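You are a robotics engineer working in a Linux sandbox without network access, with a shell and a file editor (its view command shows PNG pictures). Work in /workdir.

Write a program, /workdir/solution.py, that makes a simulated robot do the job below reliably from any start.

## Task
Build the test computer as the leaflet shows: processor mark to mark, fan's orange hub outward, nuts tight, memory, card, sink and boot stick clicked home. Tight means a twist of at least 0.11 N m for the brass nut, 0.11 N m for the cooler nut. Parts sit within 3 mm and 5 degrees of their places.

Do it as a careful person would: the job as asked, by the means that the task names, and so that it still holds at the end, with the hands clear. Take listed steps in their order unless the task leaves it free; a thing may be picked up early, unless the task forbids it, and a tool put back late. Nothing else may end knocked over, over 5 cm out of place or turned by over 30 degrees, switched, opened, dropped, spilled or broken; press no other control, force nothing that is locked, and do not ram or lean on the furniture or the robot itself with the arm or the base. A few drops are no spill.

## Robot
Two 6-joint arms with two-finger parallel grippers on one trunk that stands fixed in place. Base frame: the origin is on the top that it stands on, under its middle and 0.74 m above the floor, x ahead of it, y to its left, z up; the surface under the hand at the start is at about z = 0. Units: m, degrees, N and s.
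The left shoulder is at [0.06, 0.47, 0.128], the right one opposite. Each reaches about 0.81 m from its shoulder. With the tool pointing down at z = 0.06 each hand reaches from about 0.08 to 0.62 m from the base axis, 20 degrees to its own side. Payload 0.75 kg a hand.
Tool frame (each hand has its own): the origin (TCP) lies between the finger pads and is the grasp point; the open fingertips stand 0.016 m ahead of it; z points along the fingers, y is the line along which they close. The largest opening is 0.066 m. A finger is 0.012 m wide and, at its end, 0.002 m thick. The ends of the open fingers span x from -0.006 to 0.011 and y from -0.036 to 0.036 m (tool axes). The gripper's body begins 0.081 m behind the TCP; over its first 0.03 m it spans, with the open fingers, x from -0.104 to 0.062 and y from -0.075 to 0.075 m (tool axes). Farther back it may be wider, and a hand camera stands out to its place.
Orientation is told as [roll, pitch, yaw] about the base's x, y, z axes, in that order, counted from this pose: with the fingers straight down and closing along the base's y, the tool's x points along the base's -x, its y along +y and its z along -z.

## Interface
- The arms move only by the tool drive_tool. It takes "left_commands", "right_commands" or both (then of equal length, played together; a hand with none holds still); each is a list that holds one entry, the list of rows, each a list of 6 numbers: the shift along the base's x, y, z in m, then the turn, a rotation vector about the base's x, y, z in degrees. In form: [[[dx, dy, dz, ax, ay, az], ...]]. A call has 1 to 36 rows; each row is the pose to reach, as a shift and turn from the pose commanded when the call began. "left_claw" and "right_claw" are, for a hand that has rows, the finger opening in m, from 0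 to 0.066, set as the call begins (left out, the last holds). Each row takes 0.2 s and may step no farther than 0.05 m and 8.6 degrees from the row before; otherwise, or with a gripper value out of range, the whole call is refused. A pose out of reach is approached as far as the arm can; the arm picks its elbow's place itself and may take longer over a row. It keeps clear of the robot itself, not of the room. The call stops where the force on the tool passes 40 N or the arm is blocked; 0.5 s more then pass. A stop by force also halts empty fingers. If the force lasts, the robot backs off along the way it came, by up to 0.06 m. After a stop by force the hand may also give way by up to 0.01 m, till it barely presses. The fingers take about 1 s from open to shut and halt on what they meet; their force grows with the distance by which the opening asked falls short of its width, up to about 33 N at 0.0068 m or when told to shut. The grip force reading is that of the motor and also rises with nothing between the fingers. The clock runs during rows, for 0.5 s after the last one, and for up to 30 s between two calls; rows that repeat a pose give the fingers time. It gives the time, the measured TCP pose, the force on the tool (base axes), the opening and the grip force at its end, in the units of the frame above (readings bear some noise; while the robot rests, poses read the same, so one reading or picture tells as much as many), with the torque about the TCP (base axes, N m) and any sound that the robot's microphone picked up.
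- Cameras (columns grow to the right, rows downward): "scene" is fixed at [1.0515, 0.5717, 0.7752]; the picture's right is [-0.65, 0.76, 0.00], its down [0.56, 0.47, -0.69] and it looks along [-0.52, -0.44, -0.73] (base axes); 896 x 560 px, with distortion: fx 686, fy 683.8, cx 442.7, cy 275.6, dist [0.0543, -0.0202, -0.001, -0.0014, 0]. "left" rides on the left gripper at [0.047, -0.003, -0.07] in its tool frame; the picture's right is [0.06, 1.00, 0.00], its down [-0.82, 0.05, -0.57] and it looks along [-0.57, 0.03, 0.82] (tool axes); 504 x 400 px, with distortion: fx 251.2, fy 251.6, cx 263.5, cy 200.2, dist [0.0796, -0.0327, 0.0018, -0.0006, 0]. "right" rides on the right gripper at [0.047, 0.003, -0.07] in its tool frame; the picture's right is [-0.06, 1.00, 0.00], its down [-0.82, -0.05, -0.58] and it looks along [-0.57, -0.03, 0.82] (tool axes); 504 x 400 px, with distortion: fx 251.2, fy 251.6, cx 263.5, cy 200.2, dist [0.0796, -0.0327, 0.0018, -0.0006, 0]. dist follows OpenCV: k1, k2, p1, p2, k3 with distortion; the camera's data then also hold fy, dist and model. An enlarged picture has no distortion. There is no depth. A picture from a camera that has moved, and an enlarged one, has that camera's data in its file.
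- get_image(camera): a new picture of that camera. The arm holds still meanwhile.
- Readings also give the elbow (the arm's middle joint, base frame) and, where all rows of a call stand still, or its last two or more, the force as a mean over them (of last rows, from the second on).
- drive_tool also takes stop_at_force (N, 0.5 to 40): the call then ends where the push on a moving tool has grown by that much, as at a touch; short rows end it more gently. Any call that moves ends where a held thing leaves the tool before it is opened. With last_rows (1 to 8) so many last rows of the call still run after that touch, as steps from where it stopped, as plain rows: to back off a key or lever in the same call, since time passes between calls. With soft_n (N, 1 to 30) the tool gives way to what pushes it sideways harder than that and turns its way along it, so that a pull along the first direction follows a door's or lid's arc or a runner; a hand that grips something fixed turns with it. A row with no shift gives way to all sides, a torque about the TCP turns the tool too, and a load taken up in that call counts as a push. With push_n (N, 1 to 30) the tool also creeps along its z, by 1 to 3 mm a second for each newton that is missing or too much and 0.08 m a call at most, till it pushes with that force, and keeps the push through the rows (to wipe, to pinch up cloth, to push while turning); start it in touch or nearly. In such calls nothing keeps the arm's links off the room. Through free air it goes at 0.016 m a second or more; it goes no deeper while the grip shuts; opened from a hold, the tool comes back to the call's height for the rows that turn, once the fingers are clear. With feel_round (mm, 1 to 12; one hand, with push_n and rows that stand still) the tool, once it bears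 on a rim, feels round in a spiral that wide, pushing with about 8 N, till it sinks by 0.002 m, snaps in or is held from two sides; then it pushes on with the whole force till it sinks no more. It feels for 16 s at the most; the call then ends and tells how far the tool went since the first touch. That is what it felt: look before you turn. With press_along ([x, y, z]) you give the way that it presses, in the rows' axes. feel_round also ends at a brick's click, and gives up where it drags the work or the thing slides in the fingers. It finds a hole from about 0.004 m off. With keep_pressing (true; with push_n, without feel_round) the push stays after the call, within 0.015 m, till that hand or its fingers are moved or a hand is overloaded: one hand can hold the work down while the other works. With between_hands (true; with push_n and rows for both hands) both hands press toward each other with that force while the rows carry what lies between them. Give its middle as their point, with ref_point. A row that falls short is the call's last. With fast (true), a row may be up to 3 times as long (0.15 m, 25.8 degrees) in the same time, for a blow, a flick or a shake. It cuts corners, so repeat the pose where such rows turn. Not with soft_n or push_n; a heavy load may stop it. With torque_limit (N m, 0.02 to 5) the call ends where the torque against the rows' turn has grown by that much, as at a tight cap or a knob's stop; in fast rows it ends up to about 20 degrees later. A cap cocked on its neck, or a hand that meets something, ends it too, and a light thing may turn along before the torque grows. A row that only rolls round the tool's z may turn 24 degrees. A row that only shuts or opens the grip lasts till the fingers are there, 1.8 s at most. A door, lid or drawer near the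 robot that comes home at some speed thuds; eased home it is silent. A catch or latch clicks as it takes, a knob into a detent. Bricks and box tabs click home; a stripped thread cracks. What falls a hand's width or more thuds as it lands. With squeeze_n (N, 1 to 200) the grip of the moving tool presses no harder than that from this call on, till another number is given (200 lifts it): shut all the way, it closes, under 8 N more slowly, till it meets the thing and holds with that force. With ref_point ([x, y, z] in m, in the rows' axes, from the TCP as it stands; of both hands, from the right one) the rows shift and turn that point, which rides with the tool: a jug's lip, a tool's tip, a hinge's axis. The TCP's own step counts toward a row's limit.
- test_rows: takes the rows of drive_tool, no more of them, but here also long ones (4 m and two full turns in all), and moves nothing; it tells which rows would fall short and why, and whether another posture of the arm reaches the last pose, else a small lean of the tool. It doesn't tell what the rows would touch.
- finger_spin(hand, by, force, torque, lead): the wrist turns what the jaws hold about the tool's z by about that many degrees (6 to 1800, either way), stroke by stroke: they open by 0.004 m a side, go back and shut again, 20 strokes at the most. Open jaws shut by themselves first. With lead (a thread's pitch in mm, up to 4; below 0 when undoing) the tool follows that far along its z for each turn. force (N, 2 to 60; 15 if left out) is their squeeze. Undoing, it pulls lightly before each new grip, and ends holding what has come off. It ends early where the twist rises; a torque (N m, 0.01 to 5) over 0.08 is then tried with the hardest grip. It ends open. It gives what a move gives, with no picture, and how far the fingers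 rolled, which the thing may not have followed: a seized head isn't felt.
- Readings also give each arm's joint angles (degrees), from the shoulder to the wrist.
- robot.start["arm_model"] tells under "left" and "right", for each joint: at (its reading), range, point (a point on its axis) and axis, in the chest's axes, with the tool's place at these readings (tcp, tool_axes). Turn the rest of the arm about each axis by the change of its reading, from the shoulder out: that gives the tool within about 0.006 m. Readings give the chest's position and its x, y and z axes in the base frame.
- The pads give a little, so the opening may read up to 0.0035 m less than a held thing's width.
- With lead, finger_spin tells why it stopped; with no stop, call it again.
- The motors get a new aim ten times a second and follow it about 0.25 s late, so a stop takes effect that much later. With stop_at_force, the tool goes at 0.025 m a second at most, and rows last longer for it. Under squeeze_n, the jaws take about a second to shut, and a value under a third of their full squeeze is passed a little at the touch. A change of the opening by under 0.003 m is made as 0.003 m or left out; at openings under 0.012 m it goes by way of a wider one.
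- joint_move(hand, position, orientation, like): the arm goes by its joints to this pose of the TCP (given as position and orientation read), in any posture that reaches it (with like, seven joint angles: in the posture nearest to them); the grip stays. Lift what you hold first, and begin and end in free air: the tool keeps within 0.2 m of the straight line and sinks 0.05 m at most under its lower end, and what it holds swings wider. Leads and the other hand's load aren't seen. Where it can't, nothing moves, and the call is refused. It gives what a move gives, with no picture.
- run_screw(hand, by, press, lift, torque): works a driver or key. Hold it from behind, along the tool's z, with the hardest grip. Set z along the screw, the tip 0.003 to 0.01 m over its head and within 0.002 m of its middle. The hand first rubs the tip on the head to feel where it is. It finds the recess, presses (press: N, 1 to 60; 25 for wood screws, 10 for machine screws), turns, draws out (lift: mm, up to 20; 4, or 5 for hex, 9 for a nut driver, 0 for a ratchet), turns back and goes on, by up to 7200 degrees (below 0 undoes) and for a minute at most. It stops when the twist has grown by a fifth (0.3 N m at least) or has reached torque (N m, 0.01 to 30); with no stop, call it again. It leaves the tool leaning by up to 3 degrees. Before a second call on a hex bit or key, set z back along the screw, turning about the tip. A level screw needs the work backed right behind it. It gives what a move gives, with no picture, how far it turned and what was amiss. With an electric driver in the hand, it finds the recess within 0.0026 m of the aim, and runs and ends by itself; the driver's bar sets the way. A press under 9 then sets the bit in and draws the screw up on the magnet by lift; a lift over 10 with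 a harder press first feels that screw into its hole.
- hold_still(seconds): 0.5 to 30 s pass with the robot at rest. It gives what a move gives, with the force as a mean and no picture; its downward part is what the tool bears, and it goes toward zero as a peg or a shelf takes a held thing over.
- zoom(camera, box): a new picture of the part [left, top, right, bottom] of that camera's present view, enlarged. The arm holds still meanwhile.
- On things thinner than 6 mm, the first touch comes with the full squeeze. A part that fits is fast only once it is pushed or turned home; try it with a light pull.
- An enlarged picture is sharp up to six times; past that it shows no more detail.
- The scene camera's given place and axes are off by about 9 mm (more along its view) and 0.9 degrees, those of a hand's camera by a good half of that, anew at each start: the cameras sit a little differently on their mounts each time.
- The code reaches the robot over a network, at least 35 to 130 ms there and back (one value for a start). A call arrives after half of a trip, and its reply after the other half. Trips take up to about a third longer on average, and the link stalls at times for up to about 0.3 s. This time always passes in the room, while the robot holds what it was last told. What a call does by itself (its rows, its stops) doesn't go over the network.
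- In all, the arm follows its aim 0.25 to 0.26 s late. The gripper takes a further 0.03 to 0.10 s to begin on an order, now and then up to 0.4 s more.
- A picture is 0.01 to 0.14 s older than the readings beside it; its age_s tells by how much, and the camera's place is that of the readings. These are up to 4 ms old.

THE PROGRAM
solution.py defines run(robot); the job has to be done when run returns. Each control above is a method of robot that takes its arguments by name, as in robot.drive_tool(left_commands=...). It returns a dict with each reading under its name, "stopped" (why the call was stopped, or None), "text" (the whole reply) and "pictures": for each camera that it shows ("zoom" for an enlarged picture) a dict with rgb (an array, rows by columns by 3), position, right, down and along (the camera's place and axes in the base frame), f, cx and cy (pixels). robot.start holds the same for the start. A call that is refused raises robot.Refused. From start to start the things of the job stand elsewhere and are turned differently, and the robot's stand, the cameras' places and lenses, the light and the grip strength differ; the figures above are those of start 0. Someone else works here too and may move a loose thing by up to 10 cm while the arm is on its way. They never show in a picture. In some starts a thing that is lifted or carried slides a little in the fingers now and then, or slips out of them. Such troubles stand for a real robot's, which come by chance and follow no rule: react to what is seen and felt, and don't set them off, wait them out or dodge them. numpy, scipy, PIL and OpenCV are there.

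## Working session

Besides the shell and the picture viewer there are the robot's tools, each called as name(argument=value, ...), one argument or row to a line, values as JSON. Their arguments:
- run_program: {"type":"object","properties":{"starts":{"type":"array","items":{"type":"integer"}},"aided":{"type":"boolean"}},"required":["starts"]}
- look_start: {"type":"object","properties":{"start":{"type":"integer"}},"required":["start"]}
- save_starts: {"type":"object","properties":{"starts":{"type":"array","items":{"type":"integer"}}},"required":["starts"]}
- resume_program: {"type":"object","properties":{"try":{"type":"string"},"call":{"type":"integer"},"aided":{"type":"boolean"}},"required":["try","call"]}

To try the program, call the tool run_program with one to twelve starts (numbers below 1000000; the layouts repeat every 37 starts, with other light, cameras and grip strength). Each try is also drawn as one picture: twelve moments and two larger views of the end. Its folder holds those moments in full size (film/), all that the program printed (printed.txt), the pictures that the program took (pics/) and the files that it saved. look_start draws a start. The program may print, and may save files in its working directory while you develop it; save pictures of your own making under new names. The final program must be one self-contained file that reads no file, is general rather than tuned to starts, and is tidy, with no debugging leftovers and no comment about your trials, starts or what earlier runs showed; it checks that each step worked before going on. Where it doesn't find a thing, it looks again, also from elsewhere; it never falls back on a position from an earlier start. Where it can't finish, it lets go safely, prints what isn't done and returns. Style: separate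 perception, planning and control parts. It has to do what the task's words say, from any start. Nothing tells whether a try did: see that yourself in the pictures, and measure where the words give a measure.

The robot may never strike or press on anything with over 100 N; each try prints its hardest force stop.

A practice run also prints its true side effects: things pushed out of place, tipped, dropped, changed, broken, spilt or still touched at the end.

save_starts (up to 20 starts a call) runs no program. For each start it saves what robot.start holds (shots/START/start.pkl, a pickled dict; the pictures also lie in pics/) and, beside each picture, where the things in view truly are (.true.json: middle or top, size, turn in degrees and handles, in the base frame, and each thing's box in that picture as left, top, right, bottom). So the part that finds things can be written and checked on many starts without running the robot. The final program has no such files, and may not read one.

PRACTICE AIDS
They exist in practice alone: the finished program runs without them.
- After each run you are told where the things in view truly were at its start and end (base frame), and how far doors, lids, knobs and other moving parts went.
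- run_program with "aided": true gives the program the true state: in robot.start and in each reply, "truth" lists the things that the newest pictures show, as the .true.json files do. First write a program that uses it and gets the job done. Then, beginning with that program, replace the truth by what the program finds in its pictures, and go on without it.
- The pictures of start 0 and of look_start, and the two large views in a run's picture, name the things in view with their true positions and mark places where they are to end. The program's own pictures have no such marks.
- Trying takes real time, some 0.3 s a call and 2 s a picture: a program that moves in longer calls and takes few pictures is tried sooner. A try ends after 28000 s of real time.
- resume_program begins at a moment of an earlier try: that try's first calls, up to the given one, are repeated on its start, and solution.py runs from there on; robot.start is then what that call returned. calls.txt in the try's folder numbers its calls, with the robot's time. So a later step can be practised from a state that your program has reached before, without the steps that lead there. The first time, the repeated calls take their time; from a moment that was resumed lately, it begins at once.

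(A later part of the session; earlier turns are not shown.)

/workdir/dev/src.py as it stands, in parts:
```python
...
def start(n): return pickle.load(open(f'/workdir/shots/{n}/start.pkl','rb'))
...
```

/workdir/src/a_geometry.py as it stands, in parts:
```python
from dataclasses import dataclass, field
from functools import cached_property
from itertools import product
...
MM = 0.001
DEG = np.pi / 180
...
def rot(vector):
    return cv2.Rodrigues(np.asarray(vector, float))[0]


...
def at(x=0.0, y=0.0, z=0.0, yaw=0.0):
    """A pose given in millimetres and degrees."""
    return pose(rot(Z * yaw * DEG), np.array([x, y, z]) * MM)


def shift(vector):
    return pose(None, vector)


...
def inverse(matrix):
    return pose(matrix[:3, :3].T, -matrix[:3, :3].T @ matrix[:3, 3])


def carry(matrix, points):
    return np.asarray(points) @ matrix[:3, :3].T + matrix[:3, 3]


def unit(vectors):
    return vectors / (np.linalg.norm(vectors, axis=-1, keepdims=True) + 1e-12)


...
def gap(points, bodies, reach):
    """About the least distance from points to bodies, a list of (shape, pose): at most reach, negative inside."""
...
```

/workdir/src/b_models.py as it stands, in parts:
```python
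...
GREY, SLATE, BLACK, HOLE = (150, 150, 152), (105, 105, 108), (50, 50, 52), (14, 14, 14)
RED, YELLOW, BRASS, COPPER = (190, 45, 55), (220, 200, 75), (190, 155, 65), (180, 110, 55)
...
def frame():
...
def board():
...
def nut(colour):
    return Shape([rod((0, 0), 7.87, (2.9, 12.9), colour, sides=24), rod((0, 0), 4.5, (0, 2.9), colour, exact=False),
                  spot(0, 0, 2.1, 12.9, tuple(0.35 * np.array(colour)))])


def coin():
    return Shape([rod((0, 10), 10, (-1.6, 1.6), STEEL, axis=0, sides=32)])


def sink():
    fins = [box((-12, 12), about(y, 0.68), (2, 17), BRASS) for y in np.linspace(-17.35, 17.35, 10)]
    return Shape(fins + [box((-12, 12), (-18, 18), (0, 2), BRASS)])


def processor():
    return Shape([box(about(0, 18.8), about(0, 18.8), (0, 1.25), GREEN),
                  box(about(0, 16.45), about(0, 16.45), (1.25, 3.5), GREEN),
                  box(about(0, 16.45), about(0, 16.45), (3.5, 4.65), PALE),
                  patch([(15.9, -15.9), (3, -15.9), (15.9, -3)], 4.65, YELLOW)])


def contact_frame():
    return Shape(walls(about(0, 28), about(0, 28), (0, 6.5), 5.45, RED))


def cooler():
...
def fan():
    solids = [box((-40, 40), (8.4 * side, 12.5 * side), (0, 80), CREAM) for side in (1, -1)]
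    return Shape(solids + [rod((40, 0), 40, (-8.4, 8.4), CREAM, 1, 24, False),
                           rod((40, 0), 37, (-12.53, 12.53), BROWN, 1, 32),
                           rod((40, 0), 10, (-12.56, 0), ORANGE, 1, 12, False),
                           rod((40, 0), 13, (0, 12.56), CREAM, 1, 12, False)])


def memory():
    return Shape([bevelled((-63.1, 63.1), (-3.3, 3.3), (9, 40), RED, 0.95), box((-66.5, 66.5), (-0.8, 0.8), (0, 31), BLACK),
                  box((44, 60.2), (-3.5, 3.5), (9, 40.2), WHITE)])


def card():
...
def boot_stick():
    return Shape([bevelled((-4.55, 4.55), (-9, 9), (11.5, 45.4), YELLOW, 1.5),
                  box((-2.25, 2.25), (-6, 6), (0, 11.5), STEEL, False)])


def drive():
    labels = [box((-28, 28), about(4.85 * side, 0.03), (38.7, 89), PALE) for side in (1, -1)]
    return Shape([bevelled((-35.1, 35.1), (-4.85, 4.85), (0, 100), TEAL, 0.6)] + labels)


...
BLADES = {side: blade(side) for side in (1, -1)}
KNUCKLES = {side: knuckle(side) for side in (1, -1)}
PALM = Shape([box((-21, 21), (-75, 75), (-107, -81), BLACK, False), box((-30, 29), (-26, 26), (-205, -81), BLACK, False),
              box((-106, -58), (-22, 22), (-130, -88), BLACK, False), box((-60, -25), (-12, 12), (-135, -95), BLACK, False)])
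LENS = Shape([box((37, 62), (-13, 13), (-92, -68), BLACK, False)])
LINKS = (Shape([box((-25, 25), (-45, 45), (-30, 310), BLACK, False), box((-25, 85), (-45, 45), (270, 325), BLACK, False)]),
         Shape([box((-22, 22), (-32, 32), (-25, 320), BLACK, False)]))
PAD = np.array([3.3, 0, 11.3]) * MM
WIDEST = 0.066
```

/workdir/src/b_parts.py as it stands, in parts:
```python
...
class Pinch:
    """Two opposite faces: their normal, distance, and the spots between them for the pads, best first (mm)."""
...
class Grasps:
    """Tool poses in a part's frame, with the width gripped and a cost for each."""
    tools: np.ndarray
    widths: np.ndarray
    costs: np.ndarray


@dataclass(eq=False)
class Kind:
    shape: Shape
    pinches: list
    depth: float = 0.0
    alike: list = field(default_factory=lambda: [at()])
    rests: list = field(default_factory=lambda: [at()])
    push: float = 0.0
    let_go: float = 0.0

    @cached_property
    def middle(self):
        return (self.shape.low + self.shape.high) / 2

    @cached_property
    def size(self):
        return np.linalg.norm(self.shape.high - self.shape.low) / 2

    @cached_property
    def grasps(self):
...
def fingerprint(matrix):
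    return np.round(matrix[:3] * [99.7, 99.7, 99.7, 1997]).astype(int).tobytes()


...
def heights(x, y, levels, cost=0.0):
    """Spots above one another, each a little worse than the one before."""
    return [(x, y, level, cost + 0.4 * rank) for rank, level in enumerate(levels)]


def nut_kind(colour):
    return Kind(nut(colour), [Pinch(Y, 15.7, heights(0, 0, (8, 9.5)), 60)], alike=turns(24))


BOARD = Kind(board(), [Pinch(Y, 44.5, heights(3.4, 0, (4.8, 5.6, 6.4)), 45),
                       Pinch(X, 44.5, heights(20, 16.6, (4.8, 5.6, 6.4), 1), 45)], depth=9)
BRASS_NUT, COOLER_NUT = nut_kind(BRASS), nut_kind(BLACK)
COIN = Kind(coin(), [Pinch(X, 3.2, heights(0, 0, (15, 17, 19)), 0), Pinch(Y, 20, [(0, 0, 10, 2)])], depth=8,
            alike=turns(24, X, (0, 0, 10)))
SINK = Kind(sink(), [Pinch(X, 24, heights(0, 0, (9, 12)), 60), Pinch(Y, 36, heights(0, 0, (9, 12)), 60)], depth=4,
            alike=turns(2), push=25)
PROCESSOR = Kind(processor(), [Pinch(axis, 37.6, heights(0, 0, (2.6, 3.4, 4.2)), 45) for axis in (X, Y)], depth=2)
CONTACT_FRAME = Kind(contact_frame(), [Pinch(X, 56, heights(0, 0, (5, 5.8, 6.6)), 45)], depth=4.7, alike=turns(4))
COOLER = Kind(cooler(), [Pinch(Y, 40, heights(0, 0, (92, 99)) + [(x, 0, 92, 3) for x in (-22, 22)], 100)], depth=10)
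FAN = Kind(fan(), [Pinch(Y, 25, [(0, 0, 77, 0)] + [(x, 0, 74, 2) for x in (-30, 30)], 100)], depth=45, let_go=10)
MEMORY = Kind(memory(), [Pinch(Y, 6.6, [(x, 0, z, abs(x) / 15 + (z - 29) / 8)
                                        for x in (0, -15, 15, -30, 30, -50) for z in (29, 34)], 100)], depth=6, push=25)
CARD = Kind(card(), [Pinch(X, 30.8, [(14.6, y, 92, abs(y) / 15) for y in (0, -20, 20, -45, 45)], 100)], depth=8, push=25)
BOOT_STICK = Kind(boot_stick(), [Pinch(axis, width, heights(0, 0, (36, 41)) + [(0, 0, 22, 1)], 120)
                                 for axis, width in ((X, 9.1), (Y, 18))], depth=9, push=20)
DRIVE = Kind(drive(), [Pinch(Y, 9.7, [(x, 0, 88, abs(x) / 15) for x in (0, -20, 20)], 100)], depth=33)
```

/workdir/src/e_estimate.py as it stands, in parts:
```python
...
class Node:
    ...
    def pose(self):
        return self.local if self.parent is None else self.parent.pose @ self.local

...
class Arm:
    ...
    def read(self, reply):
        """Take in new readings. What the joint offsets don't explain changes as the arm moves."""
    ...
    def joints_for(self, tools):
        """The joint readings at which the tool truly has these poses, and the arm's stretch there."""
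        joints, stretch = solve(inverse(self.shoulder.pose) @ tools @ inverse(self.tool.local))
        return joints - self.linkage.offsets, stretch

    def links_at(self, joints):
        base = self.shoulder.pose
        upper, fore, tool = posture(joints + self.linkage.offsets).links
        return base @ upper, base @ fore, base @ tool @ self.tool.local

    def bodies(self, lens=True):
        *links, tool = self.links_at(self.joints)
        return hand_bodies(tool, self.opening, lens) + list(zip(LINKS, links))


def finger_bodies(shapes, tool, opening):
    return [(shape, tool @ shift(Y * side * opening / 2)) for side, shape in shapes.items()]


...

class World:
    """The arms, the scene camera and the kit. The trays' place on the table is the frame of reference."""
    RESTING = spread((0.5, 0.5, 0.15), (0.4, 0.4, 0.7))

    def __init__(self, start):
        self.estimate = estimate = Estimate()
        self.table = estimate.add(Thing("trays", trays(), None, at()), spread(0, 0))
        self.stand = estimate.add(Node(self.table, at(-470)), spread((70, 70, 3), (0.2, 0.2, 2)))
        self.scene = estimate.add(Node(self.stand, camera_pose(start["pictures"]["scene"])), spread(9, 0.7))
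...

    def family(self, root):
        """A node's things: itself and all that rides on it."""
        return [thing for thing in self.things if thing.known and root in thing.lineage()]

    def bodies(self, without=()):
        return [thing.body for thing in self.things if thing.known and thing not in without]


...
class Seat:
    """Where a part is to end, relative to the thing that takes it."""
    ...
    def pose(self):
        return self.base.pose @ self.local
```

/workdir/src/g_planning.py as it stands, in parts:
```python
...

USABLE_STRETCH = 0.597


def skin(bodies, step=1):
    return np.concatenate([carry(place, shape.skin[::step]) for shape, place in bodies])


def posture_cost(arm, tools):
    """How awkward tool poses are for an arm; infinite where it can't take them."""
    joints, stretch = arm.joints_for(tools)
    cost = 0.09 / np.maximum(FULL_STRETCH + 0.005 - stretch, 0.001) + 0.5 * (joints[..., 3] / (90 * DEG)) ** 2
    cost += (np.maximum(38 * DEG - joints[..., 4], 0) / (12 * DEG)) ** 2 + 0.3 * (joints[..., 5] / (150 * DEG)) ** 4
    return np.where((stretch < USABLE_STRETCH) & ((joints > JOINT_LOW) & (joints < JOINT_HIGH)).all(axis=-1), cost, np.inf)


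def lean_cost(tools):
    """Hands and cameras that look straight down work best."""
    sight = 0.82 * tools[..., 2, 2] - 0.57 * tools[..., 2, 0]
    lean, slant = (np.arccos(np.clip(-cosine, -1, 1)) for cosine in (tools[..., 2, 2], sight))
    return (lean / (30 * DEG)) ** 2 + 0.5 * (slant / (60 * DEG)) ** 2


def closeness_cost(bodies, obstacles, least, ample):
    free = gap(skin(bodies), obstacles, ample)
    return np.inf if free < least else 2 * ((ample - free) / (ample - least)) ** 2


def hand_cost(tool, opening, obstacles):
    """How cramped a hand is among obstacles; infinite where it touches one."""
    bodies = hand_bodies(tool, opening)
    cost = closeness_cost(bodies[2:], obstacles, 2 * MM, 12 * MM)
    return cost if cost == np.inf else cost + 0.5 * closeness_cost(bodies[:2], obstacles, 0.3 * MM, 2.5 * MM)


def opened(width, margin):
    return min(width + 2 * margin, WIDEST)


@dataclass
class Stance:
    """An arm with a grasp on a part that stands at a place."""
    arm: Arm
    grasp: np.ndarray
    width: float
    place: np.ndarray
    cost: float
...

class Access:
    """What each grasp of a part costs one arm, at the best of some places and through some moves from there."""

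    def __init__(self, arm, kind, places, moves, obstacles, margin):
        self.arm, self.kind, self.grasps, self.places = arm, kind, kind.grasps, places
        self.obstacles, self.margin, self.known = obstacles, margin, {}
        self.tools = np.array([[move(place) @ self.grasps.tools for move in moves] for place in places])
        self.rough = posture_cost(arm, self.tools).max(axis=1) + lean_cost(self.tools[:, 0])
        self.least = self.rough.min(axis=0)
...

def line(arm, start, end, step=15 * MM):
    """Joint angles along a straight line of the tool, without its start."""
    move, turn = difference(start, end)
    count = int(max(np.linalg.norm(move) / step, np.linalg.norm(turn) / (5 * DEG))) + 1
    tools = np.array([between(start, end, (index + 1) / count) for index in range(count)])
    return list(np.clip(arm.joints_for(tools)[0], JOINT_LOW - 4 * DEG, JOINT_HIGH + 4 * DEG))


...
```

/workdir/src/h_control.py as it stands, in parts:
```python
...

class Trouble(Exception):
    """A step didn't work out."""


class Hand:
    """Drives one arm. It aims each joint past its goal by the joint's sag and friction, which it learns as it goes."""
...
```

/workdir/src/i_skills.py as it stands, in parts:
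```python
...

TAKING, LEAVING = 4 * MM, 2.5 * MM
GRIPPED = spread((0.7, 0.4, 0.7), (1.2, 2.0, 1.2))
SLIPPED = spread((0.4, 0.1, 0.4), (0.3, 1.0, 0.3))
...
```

```bash
cd /workdir; python3 - <<'E'
p='/workdir/src/g_planning.py'; s=open(p).read()
a=s.index('class Access:'); b=s.index('def line(')
s=s[:a]+'''def pivot_cost(kind, places, tools):
    """How hard a part's weight tries to swing it about the line between the pads."""
    lever = places[..., :3, :3] @ kind.middle + places[..., :3, 3] - tools[..., :3, :3] @ PAD - tools[..., :3, 3]
    return (kind.weight * (np.cross(lever, Z) * tools[..., :3, 1]).sum(axis=-1) / 0.03) ** 2


class Access:
    """What each of some grasps costs one arm, at the best of some places of the part and through moves from there."""

    def __init__(self, arm, kind, grasps, places, moves, obstacles, margin):
        self.arm, self.kind, self.grasps, self.places = arm, kind, grasps, np.array(places)
        self.obstacles, self.margin, self.known = obstacles, margin, {}
        self.tools = np.array([[move(place) @ grasps.tools for move in moves] for place in places])
        self.rough = posture_cost(arm, self.tools).max(axis=1) + lean_cost(self.tools[:, 0])
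        self.rough += pivot_cost(kind, self.places[:, None], self.tools[:, 0]) + grasps.costs / 2

    @property
    def least(self):
        return self.rough.min(axis=0)

    def only(self, place):
        result = copy(self)
        result.places, result.tools, result.rough = (each[[place]] for each in (self.places, self.tools, self.rough))
        return result

    def crowding(self, place, index):
        tools = self.tools[place, :, index]
        key = fingerprint(tools[0])
        if key not in self.known:
            opening = opened(self.grasps.widths[index], self.margin)
            cost = 0.0 if self.grasps.free(index, self.kind.shape) else np.inf
            for tool in tools:
                cost = cost if cost == np.inf else max(cost, hand_cost(tool, opening, self.obstacles))
            if cost < np.inf:
                links = self.arm.links_at(self.arm.joints_for(tools[0])[0])
                cost += closeness_cost(list(zip(LINKS, links)), self.obstacles[1:], 10 * MM, 30 * MM)
            self.known[key] = cost
        return self.known[key]

    def stance(self, index):
        best, cost = 0, np.inf
        for place in np.argsort(self.rough[:, index]):
            if self.rough[place, index] >= cost:
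                break
            total = self.rough[place, index] + self.crowding(place, index)
            if total < cost:
                best, cost = place, total
        return Stance(self.arm, self.grasps.tools[index], self.grasps.widths[index], self.places[best], cost)


@dataclass
class Route:
    """A part's way to its seat: stances for taking and leaving it in turn. Hands may meet in the air."""
    stances: list
    extra: float = 0.0
    in_air: bool = False

    @property
    def cost(self):
        return sum(stance.cost for stance in self.stances) + self.extra


NO_ROUTE = Route([], 80.0)


def cheaper(*routes):
    return min(routes, key=lambda route: route.cost)


def direct_route(take, leave, best):
    """One grasp that serves at both ends, if that beats the best route so far."""
    first = take.least
    bounds = first + leave.least
    for index in np.argsort(bounds)[:300]:
        if bounds[index] >= best.cost:
            break
        end = leave.stance(index)
        if end.cost + first[index] < best.cost:
            best = cheaper(best, Route([take.stance(index), end]))
    return best


def set_down_route(take, drop, lift, leave, best, extra=3.0):
    """The part is set down at one of the places that drop and lift share, and taken anew."""
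    second = (lift.rough + leave.least).min(axis=1)
    bounds = (take.least + drop.rough).min(axis=1) + second + extra
    for place in np.argsort(bounds)[:30]:
        if bounds[place] >= best.cost - 0.3:
            break
        there = direct_route(take, drop.only(place), Route([], best.cost - second[place] - extra))
        if there.stances:
            onward = direct_route(lift.only(place), leave, Route([], best.cost - there.cost - extra))
            if onward.stances:
                best = Route(there.stances + onward.stances, extra)
    return best


def backed(tool, distance):
    return tool @ shift(-Z * distance)


def clash_cost(shape, giving, taking):
    """How close two hands come to each other as one takes a part over and the other draws back."""
    cost = 0.0
    for backs in ((0, 0), (0, 0.018), (0.018, 0), (0, 0.04), (0.04, 0)):
        first, second = (hand_bodies(backed(stance.grasp, back), opened(stance.width, margin))
                         for stance, back, margin in zip((giving, taking), backs, (LEAVING, TAKING)))
        if gap(skin(first + second, 2), [(shape, at())], MM) < MM:
            return np.inf
        cost = max(cost, closeness_cost(first[2:], second, 7 * MM, 20 * MM) + closeness_cost(first[:2], second, 3 * MM, 10 * MM))
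        if cost == np.inf:
            break
    return cost


def meeting(world, kind, giving, taking, obstacles):
    """Stances of the two hands at the best place in the air for passing a part."""
    across = unit(giving.grasp[:3, 2] - taking.grasp[:3, 2])
    middle = (giving.grasp[:3, 3] + taking.grasp[:3, 3]) / 2
    ahead = -Y * giving.arm.side
    lined = Rotation.align_vectors([ahead], [across])[0].as_matrix()
    turns = [rot(Z * yaw * DEG) @ rot(X * tip * DEG) @ rot(ahead * roll * DEG) @ lined
             for yaw, tip, roll in product((-20, 0, 20), (-25, 0, 25), range(0, 360, 20))]
    spots = list(product((0.34, 0.42), (-0.08, 0, 0.08), (0.23, 0.29)))
    places = world.stand.pose @ np.array([shift(spot) @ pose(turn) @ shift(-middle) for spot in spots for turn in turns])
    costs = np.zeros((2, len(places)))
    for cost, stance in zip(costs, (giving, taking)):
        tools = places @ stance.grasp
        cost += np.maximum(posture_cost(stance.arm, tools), posture_cost(stance.arm, backed(tools, 0.05)))
        cost += 0.05 * lean_cost(tools) + pivot_cost(kind, places, tools)
    for index in np.argsort(costs.sum(axis=0))[:25]:
        if costs[:, index].sum() == np.inf:
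            break
        pair = [Stance(stance.arm, stance.grasp, stance.width, places[index], cost)
                for stance, cost in zip((giving, taking), costs[:, index])]
        left, right = (stance.arm.bodies(stance.arm.joints_for(stance.tool)[0]) for stance in pair)
        moving = skin(left + right + [(kind.shape, places[index])], 3)
        if min(gap(moving, obstacles, 0.03), gap(skin(left[-2:], 2), right, 0.03), gap(skin(right[-2:], 2), left, 0.03)) >= 0.03:
            return pair
    return None


def air_route(world, take, leave, best, extra=3.0):
    """The part passes from one hand to the other in the air."""
    def apart(point):
        ends = [access.grasps.tools[:, :3] @ np.r_[point, 1] for access in (take, leave)]
        return np.linalg.norm(ends[0][:, None] - ends[1][None], axis=2)

    palms = apart(-0.1 * Z)
    extras = np.where((palms > 0.1) & (apart(PAD) > 0.009), extra + (np.maximum(0.16 - palms, 0) / 0.03) ** 2, np.inf)
    bounds = take.least[:, None] + leave.least[None] + extras + 3
    giving, taking, effort = cache(take.stance), cache(leave.stance), 0
    for first, second in zip(*np.unravel_index(np.argsort(bounds, axis=None)[:20000], bounds.shape)):
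        if bounds[first, second] >= best.cost - 0.5 or effort > (400 if best.stances else 1500):
            break
        route = Route([giving(first), taking(second)], extras[first, second], True)
        if route.cost + 3 < best.cost - 0.5:
            route.extra += clash_cost(take.kind.shape, *route.stances)
            effort += 1
        if route.cost + 3 < best.cost - 0.5:
            pair = meeting(world, take.kind, *route.stances, leave.obstacles)
            effort += 15
            if pair:
                route.stances[1:1] = pair
                best = cheaper(best, route)
    return best


def parking_places(world, part, obstacles):
    """Free places on the board and on the frame's plate where a part may stand for a while."""
    bases = [world.frame.pose @ at(x, y, 12) for x, y in PLATE_SPOTS]
    if world.board.parent is world.frame:
        bases += [world.board.pose @ at(x, y) for x, y in BOARD_SPOTS]
    places = [base @ turn for base in bases for turn in turns(12)]
    points = part.shape.skin[::len(part.shape.skin) // 500 + 1]
    return [place for place in places if gap(carry(place, points) + 2.5 * MM * Z, obstacles, 2.4 * MM) >= 2.4 * MM]


def plan_route(world, part, seat):
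    """The easiest way to bring a part from where it lies, or from the hand that has it, to its seat."""
    kind, obstacles, holder = part.kind, world.bodies(world.family(part)), world.holder(part)
    places = [seat.pose @ turn for turn in kind.alike]
    moves = [raised(kind.let_go * MM), raised((kind.depth + 10) * MM)]
    lifting = [raised(0), raised(0.03)]
    leaves = {arm: Access(arm, kind, kind.grasps, places, moves, obstacles, LEAVING) for arm in world.arms.values()}
    if holder:
        held = Grasps(inverse(part.local)[None], np.array([holder.opening + MM]), np.zeros(1), {0: True})
        takes = {holder: Access(holder, kind, held, [part.pose], lifting[:1], [], 0)}
        takes[holder].rough[:] = 0
        best = direct_route(takes[holder], Access(holder, kind, held, places, moves, obstacles, LEAVING), NO_ROUTE)
    else:
        takes = {arm: Access(arm, kind, kind.grasps, [part.pose], lifting, obstacles, TAKING) for arm in leaves}
        best = NO_ROUTE
        for arm, take in takes.items():
            best = direct_route(take, leaves[arm], best)
    pairs = sorted(product(takes.values(), leaves.values()), key=lambda pair: pair[0].least.min() + pair[1].least.min())
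    parking = cache(lambda: parking_places(world, part, obstacles) if kind.stands else [])
    for take, leave in pairs:
        if take.least.min() + leave.least.min() + 7 < best.cost and parking():
            drop = Access(take.arm, kind, take.grasps, parking(), lifting[:1], obstacles, LEAVING)
            lift = Access(leave.arm, kind, leave.grasps, parking(), lifting[:1], obstacles, TAKING)
            best = set_down_route(take, drop, lift, leave, best)
        if take.arm is not leave.arm and take.least.min() + leave.least.min() + 9 < best.cost:
            best = air_route(world, take, leave, best, 6.0 if kind.stands else 3.0)
    if not best.stances:
        raise Trouble(f"no way to bring the {part.name} to its place")
    return best


def plan_stroke(world, nut, seat):
    """The best long clockwise stroke about a seated nut: the stance where it starts, and its angle."""
    step, count = 7.5, 48
    every, obstacles = nut.kind.grasps, world.bodies([nut])
    chosen = every.tools[:, 1, 1] > 0.999
    grasps = Grasps(every.tools[chosen], every.widths[chosen], every.costs[chosen])
    places = [seat.pose @ at(yaw=-step * index) for index in range(count)]
    runs = (np.arange(count)[:, None] + np.arange(count - 4)) % count

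    def best_run(costs, jumps):
        worst = np.maximum.accumulate(np.maximum(costs[runs[:, 1:]], costs[:, None]) + jumps[runs[:, :-1]], axis=1)
        scores = worst + 330 / (step * np.arange(1, count - 4))
        first, length = np.unravel_index(scores.argmin(), scores.shape)
        return scores.min(), first, step * (length + 1) * DEG

    options = []
    for arm in world.arms.values():
        access = Access(arm, nut.kind, grasps, places, [raised(0)], obstacles, LEAVING)
        joints = arm.joints_for(access.tools[:, 0])[0]
        jumps = np.where(np.abs(np.roll(joints, -1, axis=0) - joints).max(axis=2) > 25 * DEG, np.inf, 0)
        options += [(best_run(access.rough[:, index], jumps[:, index])[0], access, index, jumps[:, index])
                    for index in range(len(grasps.tools))]
    best, angle = Stance(None, None, 0, None, np.inf), 0
    for bound, access, index, jumps in sorted(options, key=lambda option: option[0]):
        if bound >= best.cost:
            break
        costs = [cost + access.crowding(place, index) if cost < best.cost else np.inf
                 for place, cost in enumerate(access.rough[:, index])]
        score, first, length = best_run(np.array(costs), jumps)
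        if score < best.cost:
            best, angle = Stance(access.arm, grasps.tools[index], grasps.widths[index], places[first], score), length
    if best.arm is None:
        raise Trouble(f"no room to turn the {nut.name}")
    return best, angle


def raised(height):
    return lambda place: shift(Z * height) @ place


'''+s[b:]
s=s.replace('''USABLE_STRETCH = 0.597
''','''USABLE_STRETCH = 0.597
TAKING, LEAVING = 4 * MM, 2.5 * MM
BOARD_SPOTS = ((-55, 25), (-55, -5), (-55, 55), (60, -12), (60, 12), (-10, -66))
PLATE_SPOTS = ((-25, 125), (-70, 135))


class Trouble(Exception):
    """A step didn't work out."""
''')
s=s.replace('''def opened(width, margin):
    return min(width + 2 * margin, WIDEST)


''','')
open(p,'w').write(s)

p='/workdir/src/a_geometry.py'; s=open(p).read()
s=s.replace('from dataclasses import','from copy import copy\nfrom dataclasses import').replace('import cached_property','import cache, cached_property')
s+='''

def skin(bodies, step=1):
    return np.concatenate([carry(place, shape.skin[::step]) for shape, place in bodies])
'''
open(p,'w').write(s)
p='/workdir/src/g_planning.py'; s=open(p).read()
s=s.replace('''def skin(bodies, step=1):
    return np.concatenate([carry(place, shape.skin[::step]) for shape, place in bodies])


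''','')
open(p,'w').write(s)

p='/workdir/src/e_estimate.py'; s=open(p).read()
a=s.index('def finger_bodies'); b=s.index('class World:'); moved=s[a:b]; s=s[:a]+s[b:]
s=s.replace('''    def bodies(self, lens=True):
        *links, tool = self.links_at(self.joints)
        return hand_bodies(tool, self.opening, lens) + list(zip(LINKS, links))''','''    def bodies(self, joints=None):
        *links, tool = self.links_at(self.joints if joints is None else joints)
        return hand_bodies(tool, self.opening) + list(zip(LINKS, links))''')
s=s.replace('''    def family(self, root):''','''    def holder(self, part):
        return next((arm for arm in self.arms.values() if part.parent is arm.tool), None)

    def family(self, root):''')
open(p,'w').write(s)
p='/workdir/src/b_models.py'; s=open(p).read()
s+='''

def opened(width, margin):
    return min(width + 2 * margin, WIDEST)


def hand_bodies(tool, opening):
    """The two blades first, then the bulkier pieces of a hand."""
    fingers = [(shapes[side], tool @ shift(Y * side * opening / 2)) for shapes in (BLADES, KNUCKLES) for side in (1, -1)]
    return fingers + [(PALM, tool), (LENS, tool)]
'''
open(p,'w').write(s)

p='/workdir/src/b_parts.py'; s=open(p).read()
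s=s.replace('''    costs: np.ndarray

''','''    costs: np.ndarray
    checked: dict = field(default_factory=dict)

    def free(self, index, shape):
        """Whether the open hand keeps clear of the part itself."""
        if index not in self.checked:
            hand = hand_bodies(self.tools[index], opened(self.widths[index], 2.5 * MM))
            self.checked[index] = gap(skin(hand), [(shape, at())], MM) >= MM
        return self.checked[index]

''',1)
s=s.replace('''    let_go: float = 0.0
''','''    let_go: float = 0.0
    weight: float = 0.1
    stands: bool = False
''')
a=s.index('def nut_kind')
s=s[:a]+'''def nut_kind(colour):
    return Kind(nut(colour), [Pinch(Y, 15.7, heights(0, 0, (8, 9.5)), 60)], depth=7.2, alike=turns(24), stands=True)


def in_row(xs, levels, scale):
    """Spots along a part's length, the worse the farther from its middle."""
    return [spot for x in xs for spot in heights(x, 0, levels, abs(x) / scale)]


BOARD = Kind(board(), [Pinch(Y, 44.5, heights(3.4, 0, (4.8, 5.6, 6.4)), 45),
                       Pinch(X, 44.5, heights(20, 16.6, (4.8, 5.6, 6.4), 1), 45)], depth=9, weight=3)
BRASS_NUT, COOLER_NUT = nut_kind(BRASS), nut_kind(BLACK)
COIN = Kind(coin(), [Pinch(X, 3.2, heights(0, 0, (15, 17, 19)), 0)], depth=8, alike=turns(24, X, (0, 0, 10)))
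SINK = Kind(sink(), [Pinch(X, 24, heights(0, 0, (9, 12)), 60), Pinch(Y, 36, heights(0, 0, (9, 12)), 60)], depth=4,
            alike=turns(2), push=25, stands=True)
PROCESSOR = Kind(processor(), [Pinch(axis, 37.6, heights(0, 0, (2.6, 3.4, 4.2)), 45) for axis in (X, Y)], depth=2,
                 stands=True)
CONTACT_FRAME = Kind(contact_frame(), [Pinch(Y, 56, in_row((0, -18, 18), (5, 5.8, 6.6), 12), 60)], depth=4.7,
                     alike=turns(4), stands=True)
COOLER = Kind(cooler(), [Pinch(Y, 40, in_row((0, -22, 22), (92, 99), 12), 100)], depth=10, weight=3, stands=True)
FAN = Kind(fan(), [Pinch(Y, 25, [(0, 0, 77, 0)] + in_row((-30, 30), (74,), 15), 100)], depth=45, let_go=10, weight=1,
           stands=True)
MEMORY = Kind(memory(), [Pinch(Y, 6.6, in_row((0, -15, 15, -30, 30, -50, 52), (29, 34), 15), 100)], depth=6, push=25,
              weight=0.3)
CARD = Kind(card(), [Pinch(X, 30.8, [(14.6, y, 92, abs(y) / 15) for y in (0, -20, 20, -45, 45)], 100)], depth=8, push=25,
            weight=3)
BOOT_STICK = Kind(boot_stick(), [Pinch(axis, width, heights(0, 0, (36, 41)) + [(0, 0, 22, 1)], 120)
                                 for axis, width in ((X, 9.1), (Y, 18))], depth=9, push=20)
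DRIVE = Kind(drive(), [Pinch(Y, 9.7, in_row((0, -20, 20), (88,), 15), 100)], depth=33, weight=0.6)
'''
open(p,'w').write(s)
p='/workdir/src/h_control.py'; s=open(p).read()
s=s.replace('''class Trouble(Exception):
    """A step didn't work out."""


''','')
open(p,'w').write(s)
p='/workdir/src/i_skills.py'; s=open(p).read()
s=s.replace('TAKING, LEAVING = 4 * MM, 2.5 * MM\n','')
open(p,'w').write(s)
E
cat > dev/feas.py <<'E'
from src import *
def steps(w):
    F,B=w.frame,w.board
    return [('board',w.board,Seat(F,at(0,-42,25.6))),('nutA',w.brass_nuts[0],Seat(B,at(-80,-100,0))),('nutB',w.brass_nuts[1],Seat(B,at(82,100,0))),
     ('coin',w.coin,Seat(B,at(83,-5,2))),('sink',w.sink,Seat(B,at(79,45,1.15))),('cpu',w.processor,Seat(B,at(20,0,2.8))),('cf',w.contact_frame,Seat(B,at(20,0,0))),
     ('cooler',w.cooler,Seat(B,at(20,0,7.4))),('cn+',w.cooler_nuts[0],Seat(w.cooler,at(0,52,11))),('cn-',w.cooler_nuts[1],Seat(w.cooler,at(0,-52,11))),
     ('fan',w.fan,Seat(w.cooler,at(0,-33,27))),('mem2',w.memory[0],Seat(B,at(21,-86.2,1.5))),('mem0',w.memory[1],Seat(B,at(21,-104.2,1.5))),('card',w.card,Seat(B,at(-80,20,2))),
     ('nutP',w.brass_nuts[2],Seat(F,at(-66,89,140))),('boot',w.boot_stick,Seat(B,at(83,-45.5,2))),('dr1',w.drives[0],Seat(F,at(55,115,14))),('dr2',w.drives[1],Seat(F,at(55,145,14)))]
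def lean(s): return np.degrees(np.arccos(-s.tool[2,2]))
def table(fx,fy,sx,sy,only=None):
    w=World(start(0)); w.stand.local=at(-fx,-fy); w.frame.local=at(sx,sy); out=[]; t=time.time(); total=0
    for name,th,seat in steps(w):
        if not only or name in only:
            t1=time.time()
            try:
                r=plan_route(w,th,seat); total+=r.cost
                o=f'{name}:{"".join(s.arm.name[0] for s in r.stances[::2])}{"^" if r.in_air else ""}{r.cost:.0f}/{r.stances[-1].cost:.0f}@{lean(r.stances[-1]):.0f}'
            except Trouble: o=name+':NONE'; total+=80
            if 'nut' in th.name:
                try: s,a=plan_stroke(w,th,seat); o+=f'[{s.arm.name[0]}{a/DEG:.0f}@{lean(s):.0f} {s.cost:.0f}]'; total+=s.cost
                except Trouble: o+='[NONE]'; total+=80
            out.append(o+(f'({time.time()-t1:.0f}s)' if time.time()-t1>4 else ''))
        th.parent,th.local=seat.base,seat.local
    print(f'{fx} {fy} {sx} {sy} total {total:.0f} {time.time()-t:.0f}s:',' '.join(out),flush=True)
if __name__=='__main__':
    for a in sys.argv[1:]: table(*map(int,a.split(',')))
E
./py dev/feas.py 450,-60,0,0 450,-60,-36,19 400,40,0,0 > /tmp/a.txt 2>&1 & ./py dev/feas.py 500,40,-36,-20 400,-60,0,0 500,-10,-36,-17 > /tmp/b.txt 2>&1; wait; cat /tmp/a.txt /tmp/b.txt
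```

```text
450 -60 0 0 total 505 34s: board:r4/3@15 nutA:lr12/1@8[r322@0 2] nutB:l9/6@38[r30@45 20] coin:lr^12/3@30 sink:NONE cpu:NONE cf:NONE(10s) cooler:lr13/2@23 cn+:l8/5@30[l45@30 14] cn-:lr16/2@30[r45@45 12](7s) fan:lr13/3@15 mem2:lr^13/4@30 mem0:lr^13/4@30 card:r4/2@15 nutP:l3/2@15[l120@23 6] boot:NONE dr1:l7/4@30 dr2:l5/3@23
450 -60 -36 19 total 475 37s: board:r4/2@15 nutA:lr10/1@8[r210@0 3] nutB:l6/4@30[l75@23 10] coin:lr^12/3@30 sink:NONE(5s) cpu:NONE(4s) cf:l15/7@30(7s) cooler:lr11/2@15 cn+:l5/3@23[l68@30 10] cn-:NONE[r45@45 13](11s) fan:lr11/2@15 mem2:lr^14/4@15 mem0:lr^14/4@15 card:r4/2@15 nutP:l2/2@15[l308@0 3] boot:NONE dr1:l4/3@15 dr2:l3/2@15
400 40 0 0 total 226 18s: board:r5/3@15 nutA:l7/4@38[r308@0 2] nutB:l3/2@15[l322@0 5] coin:l5/4@30 sink:l9/5@38 cpu:l4/3@15 cf:l10/5@30 cooler:l9/5@45 cn+:l3/2@15[l90@30 7] cn-:lr11/3@23[r52@52 13](8s) fan:lr^16/4@45 mem2:lr^12/4@30 mem0:lr^11/3@15 card:r5/3@23 nutP:l2/1@8[l322@8 2] boot:NONE dr1:l2/2@8 dr2:l2/1@8
500 40 -36 -20 total 612 44s: board:NONE nutA:lr18/3@23[r195@0 3](7s) nutB:l6/4@30[l52@23 13] coin:NONE sink:l20/8@38 cpu:NONE cf:lr^19/4@30(10s) cooler:lr^26/12@30 cn+:l8/3@30[l45@30 12] cn-:NONE[r45@45 14](11s) fan:lr^18/4@38 mem2:lr^19/4@23 mem0:lr^17/4@15 card:r6/4@23 nutP:l2/2@8[l300@0 3] boot:NONE dr1:l4/3@23 dr2:l3/2@15
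400 -60 0 0 total 329 27s: board:r3/2@0 nutA:lr9/1@8[r315@0 2] nutB:l6/4@30[l82@23 10] coin:lr^10/2@15 sink:l14/8@38 cpu:NONE cf:l15/8@30(6s) cooler:lr10/2@15 cn+:l5/3@30[l60@30 10] cn-:lr13/3@23[r52@52 11](7s) fan:lr10/2@8 mem2:lr^12/4@30 mem0:lr^11/3@15 card:r3/2@8 nutP:l2/2@15[l315@0 4] boot:NONE dr1:l5/3@23 dr2:l3/2@15
500 -10 -36 -17 total 614 43s: board:r12/7@15 nutA:lr16/2@23[r158@0 3](5s) nutB:l8/6@30[l45@23 18] coin:NONE sink:NONE(4s) cpu:NONE cf:l26/12@38(10s) cooler:lr14/3@30 cn+:l8/4@30[l38@30 15] cn-:NONE[r45@45 14](10s) fan:lr^18/3@38 mem2:lr^20/5@0 mem0:lr^18/3@23 card:r5/3@15 nutP:l3/2@15[l322@0 5] boot:NONE dr1:l6/4@30 dr2:l4/3@23
```

```bash
cd /workdir && ls -la . src dev && wc -l src/*.py dev/*.py
```

```text
.:
total 52
drwxr-xr-x  9 agent agent 4096 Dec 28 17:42 .
drwxr-xr-x 22 root  root  4096 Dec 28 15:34 ..
drwxr-xr-x  2 agent agent 4096 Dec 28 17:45 data
drwxr-xr-x  3 agent agent 4096 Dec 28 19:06 dev
drwxr-xr-x  2 agent agent 4096 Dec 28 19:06 pics
-rwxr-xr-x  1 agent agent  139 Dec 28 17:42 py
drwxr-xr-x 32 agent agent 4096 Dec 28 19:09 runs
drwxr-xr-x 22 agent agent 4096 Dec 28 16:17 shots
-rw-r--r--  1 agent agent 3690 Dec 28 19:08 solution.py
drwxr-xr-x  2 agent agent 4096 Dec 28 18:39 src
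drwxr-xr-x  3 agent agent 4096 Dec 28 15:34 start0

dev:
total 80
drwxr-xr-x 3 agent agent 4096 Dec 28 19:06 .
drwxr-xr-x 9 agent agent 4096 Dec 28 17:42 ..
drwxr-xr-x 2 agent agent 4096 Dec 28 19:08 __pycache__
-rw-r--r-- 1 agent agent 2911 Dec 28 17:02 ba.py
-rw-r--r-- 1 agent agent 1992 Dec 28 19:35 feas.py
-rw-r--r-- 1 agent agent 1131 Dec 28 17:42 fing.py
-rw-r--r-- 1 agent agent  982 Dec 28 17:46 he.py
-rw-r--r-- 1 agent agent 1513 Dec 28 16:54 kin.py
-rw-r--r-- 1 agent agent 1996 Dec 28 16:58 lib.py
-rw-r--r-- 1 agent agent 5285 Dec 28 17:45 mfit.py
-rw-r--r-- 1 agent agent 3363 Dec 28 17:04 model0.py
-rw-r--r-- 1 agent agent 1188 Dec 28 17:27 model1.py
-rw-r--r-- 1 agent agent 5006 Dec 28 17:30 model2.py
-rw-r--r-- 1 agent agent 1297 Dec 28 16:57 mosaic.py
-rw-r--r-- 1 agent agent  382 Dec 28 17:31 rec.py
-rw-r--r-- 1 agent agent 1070 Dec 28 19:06 servo.py
-rw-r--r-- 1 agent agent 6775 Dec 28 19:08 src.py

src:
total 116
drwxr-xr-x 2 agent agent  4096 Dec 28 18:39 .
drwxr-xr-x 9 agent agent  4096 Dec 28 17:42 ..
-rw-r--r-- 1 agent agent  7342 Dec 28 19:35 a_geometry.py
-rw-r--r-- 1 agent agent 11391 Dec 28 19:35 b_models.py
-rw-r--r-- 1 agent agent  4771 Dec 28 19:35 b_parts.py
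-rw-r--r-- 1 agent agent 17795 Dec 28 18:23 c_vision.py
-rw-r--r-- 1 agent agent  3968 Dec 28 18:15 d_kinematics.py
-rw-r--r-- 1 agent agent  9611 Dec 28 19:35 e_estimate.py
-rw-r--r-- 1 agent agent  4768 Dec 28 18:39 f_eyes.py
-rw-r--r-- 1 agent agent 19931 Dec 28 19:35 g_planning.py
-rw-r--r-- 1 agent agent  8098 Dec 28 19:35 h_control.py
-rw-r--r-- 1 agent agent  5432 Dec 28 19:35 i_skills.py
   195 src/a_geometry.py
   216 src/b_models.py
   107 src/b_parts.py
   353 src/c_vision.py
    77 src/d_kinematics.py
   222 src/e_estimate.py
    85 src/f_eyes.py
   407 src/g_planning.py
   161 src/h_control.py
    99 src/i_skills.py
    45 dev/ba.py
    26 dev/feas.py
    21 dev/fing.py
    12 dev/he.py
    26 dev/kin.py
    35 dev/lib.py
    86 dev/mfit.py
    42 dev/model0.py
    18 dev/model1.py
    56 dev/model2.py
    18 dev/mosaic.py
     9 dev/rec.py
    21 dev/servo.py
   106 dev/src.py
  2443 total
```

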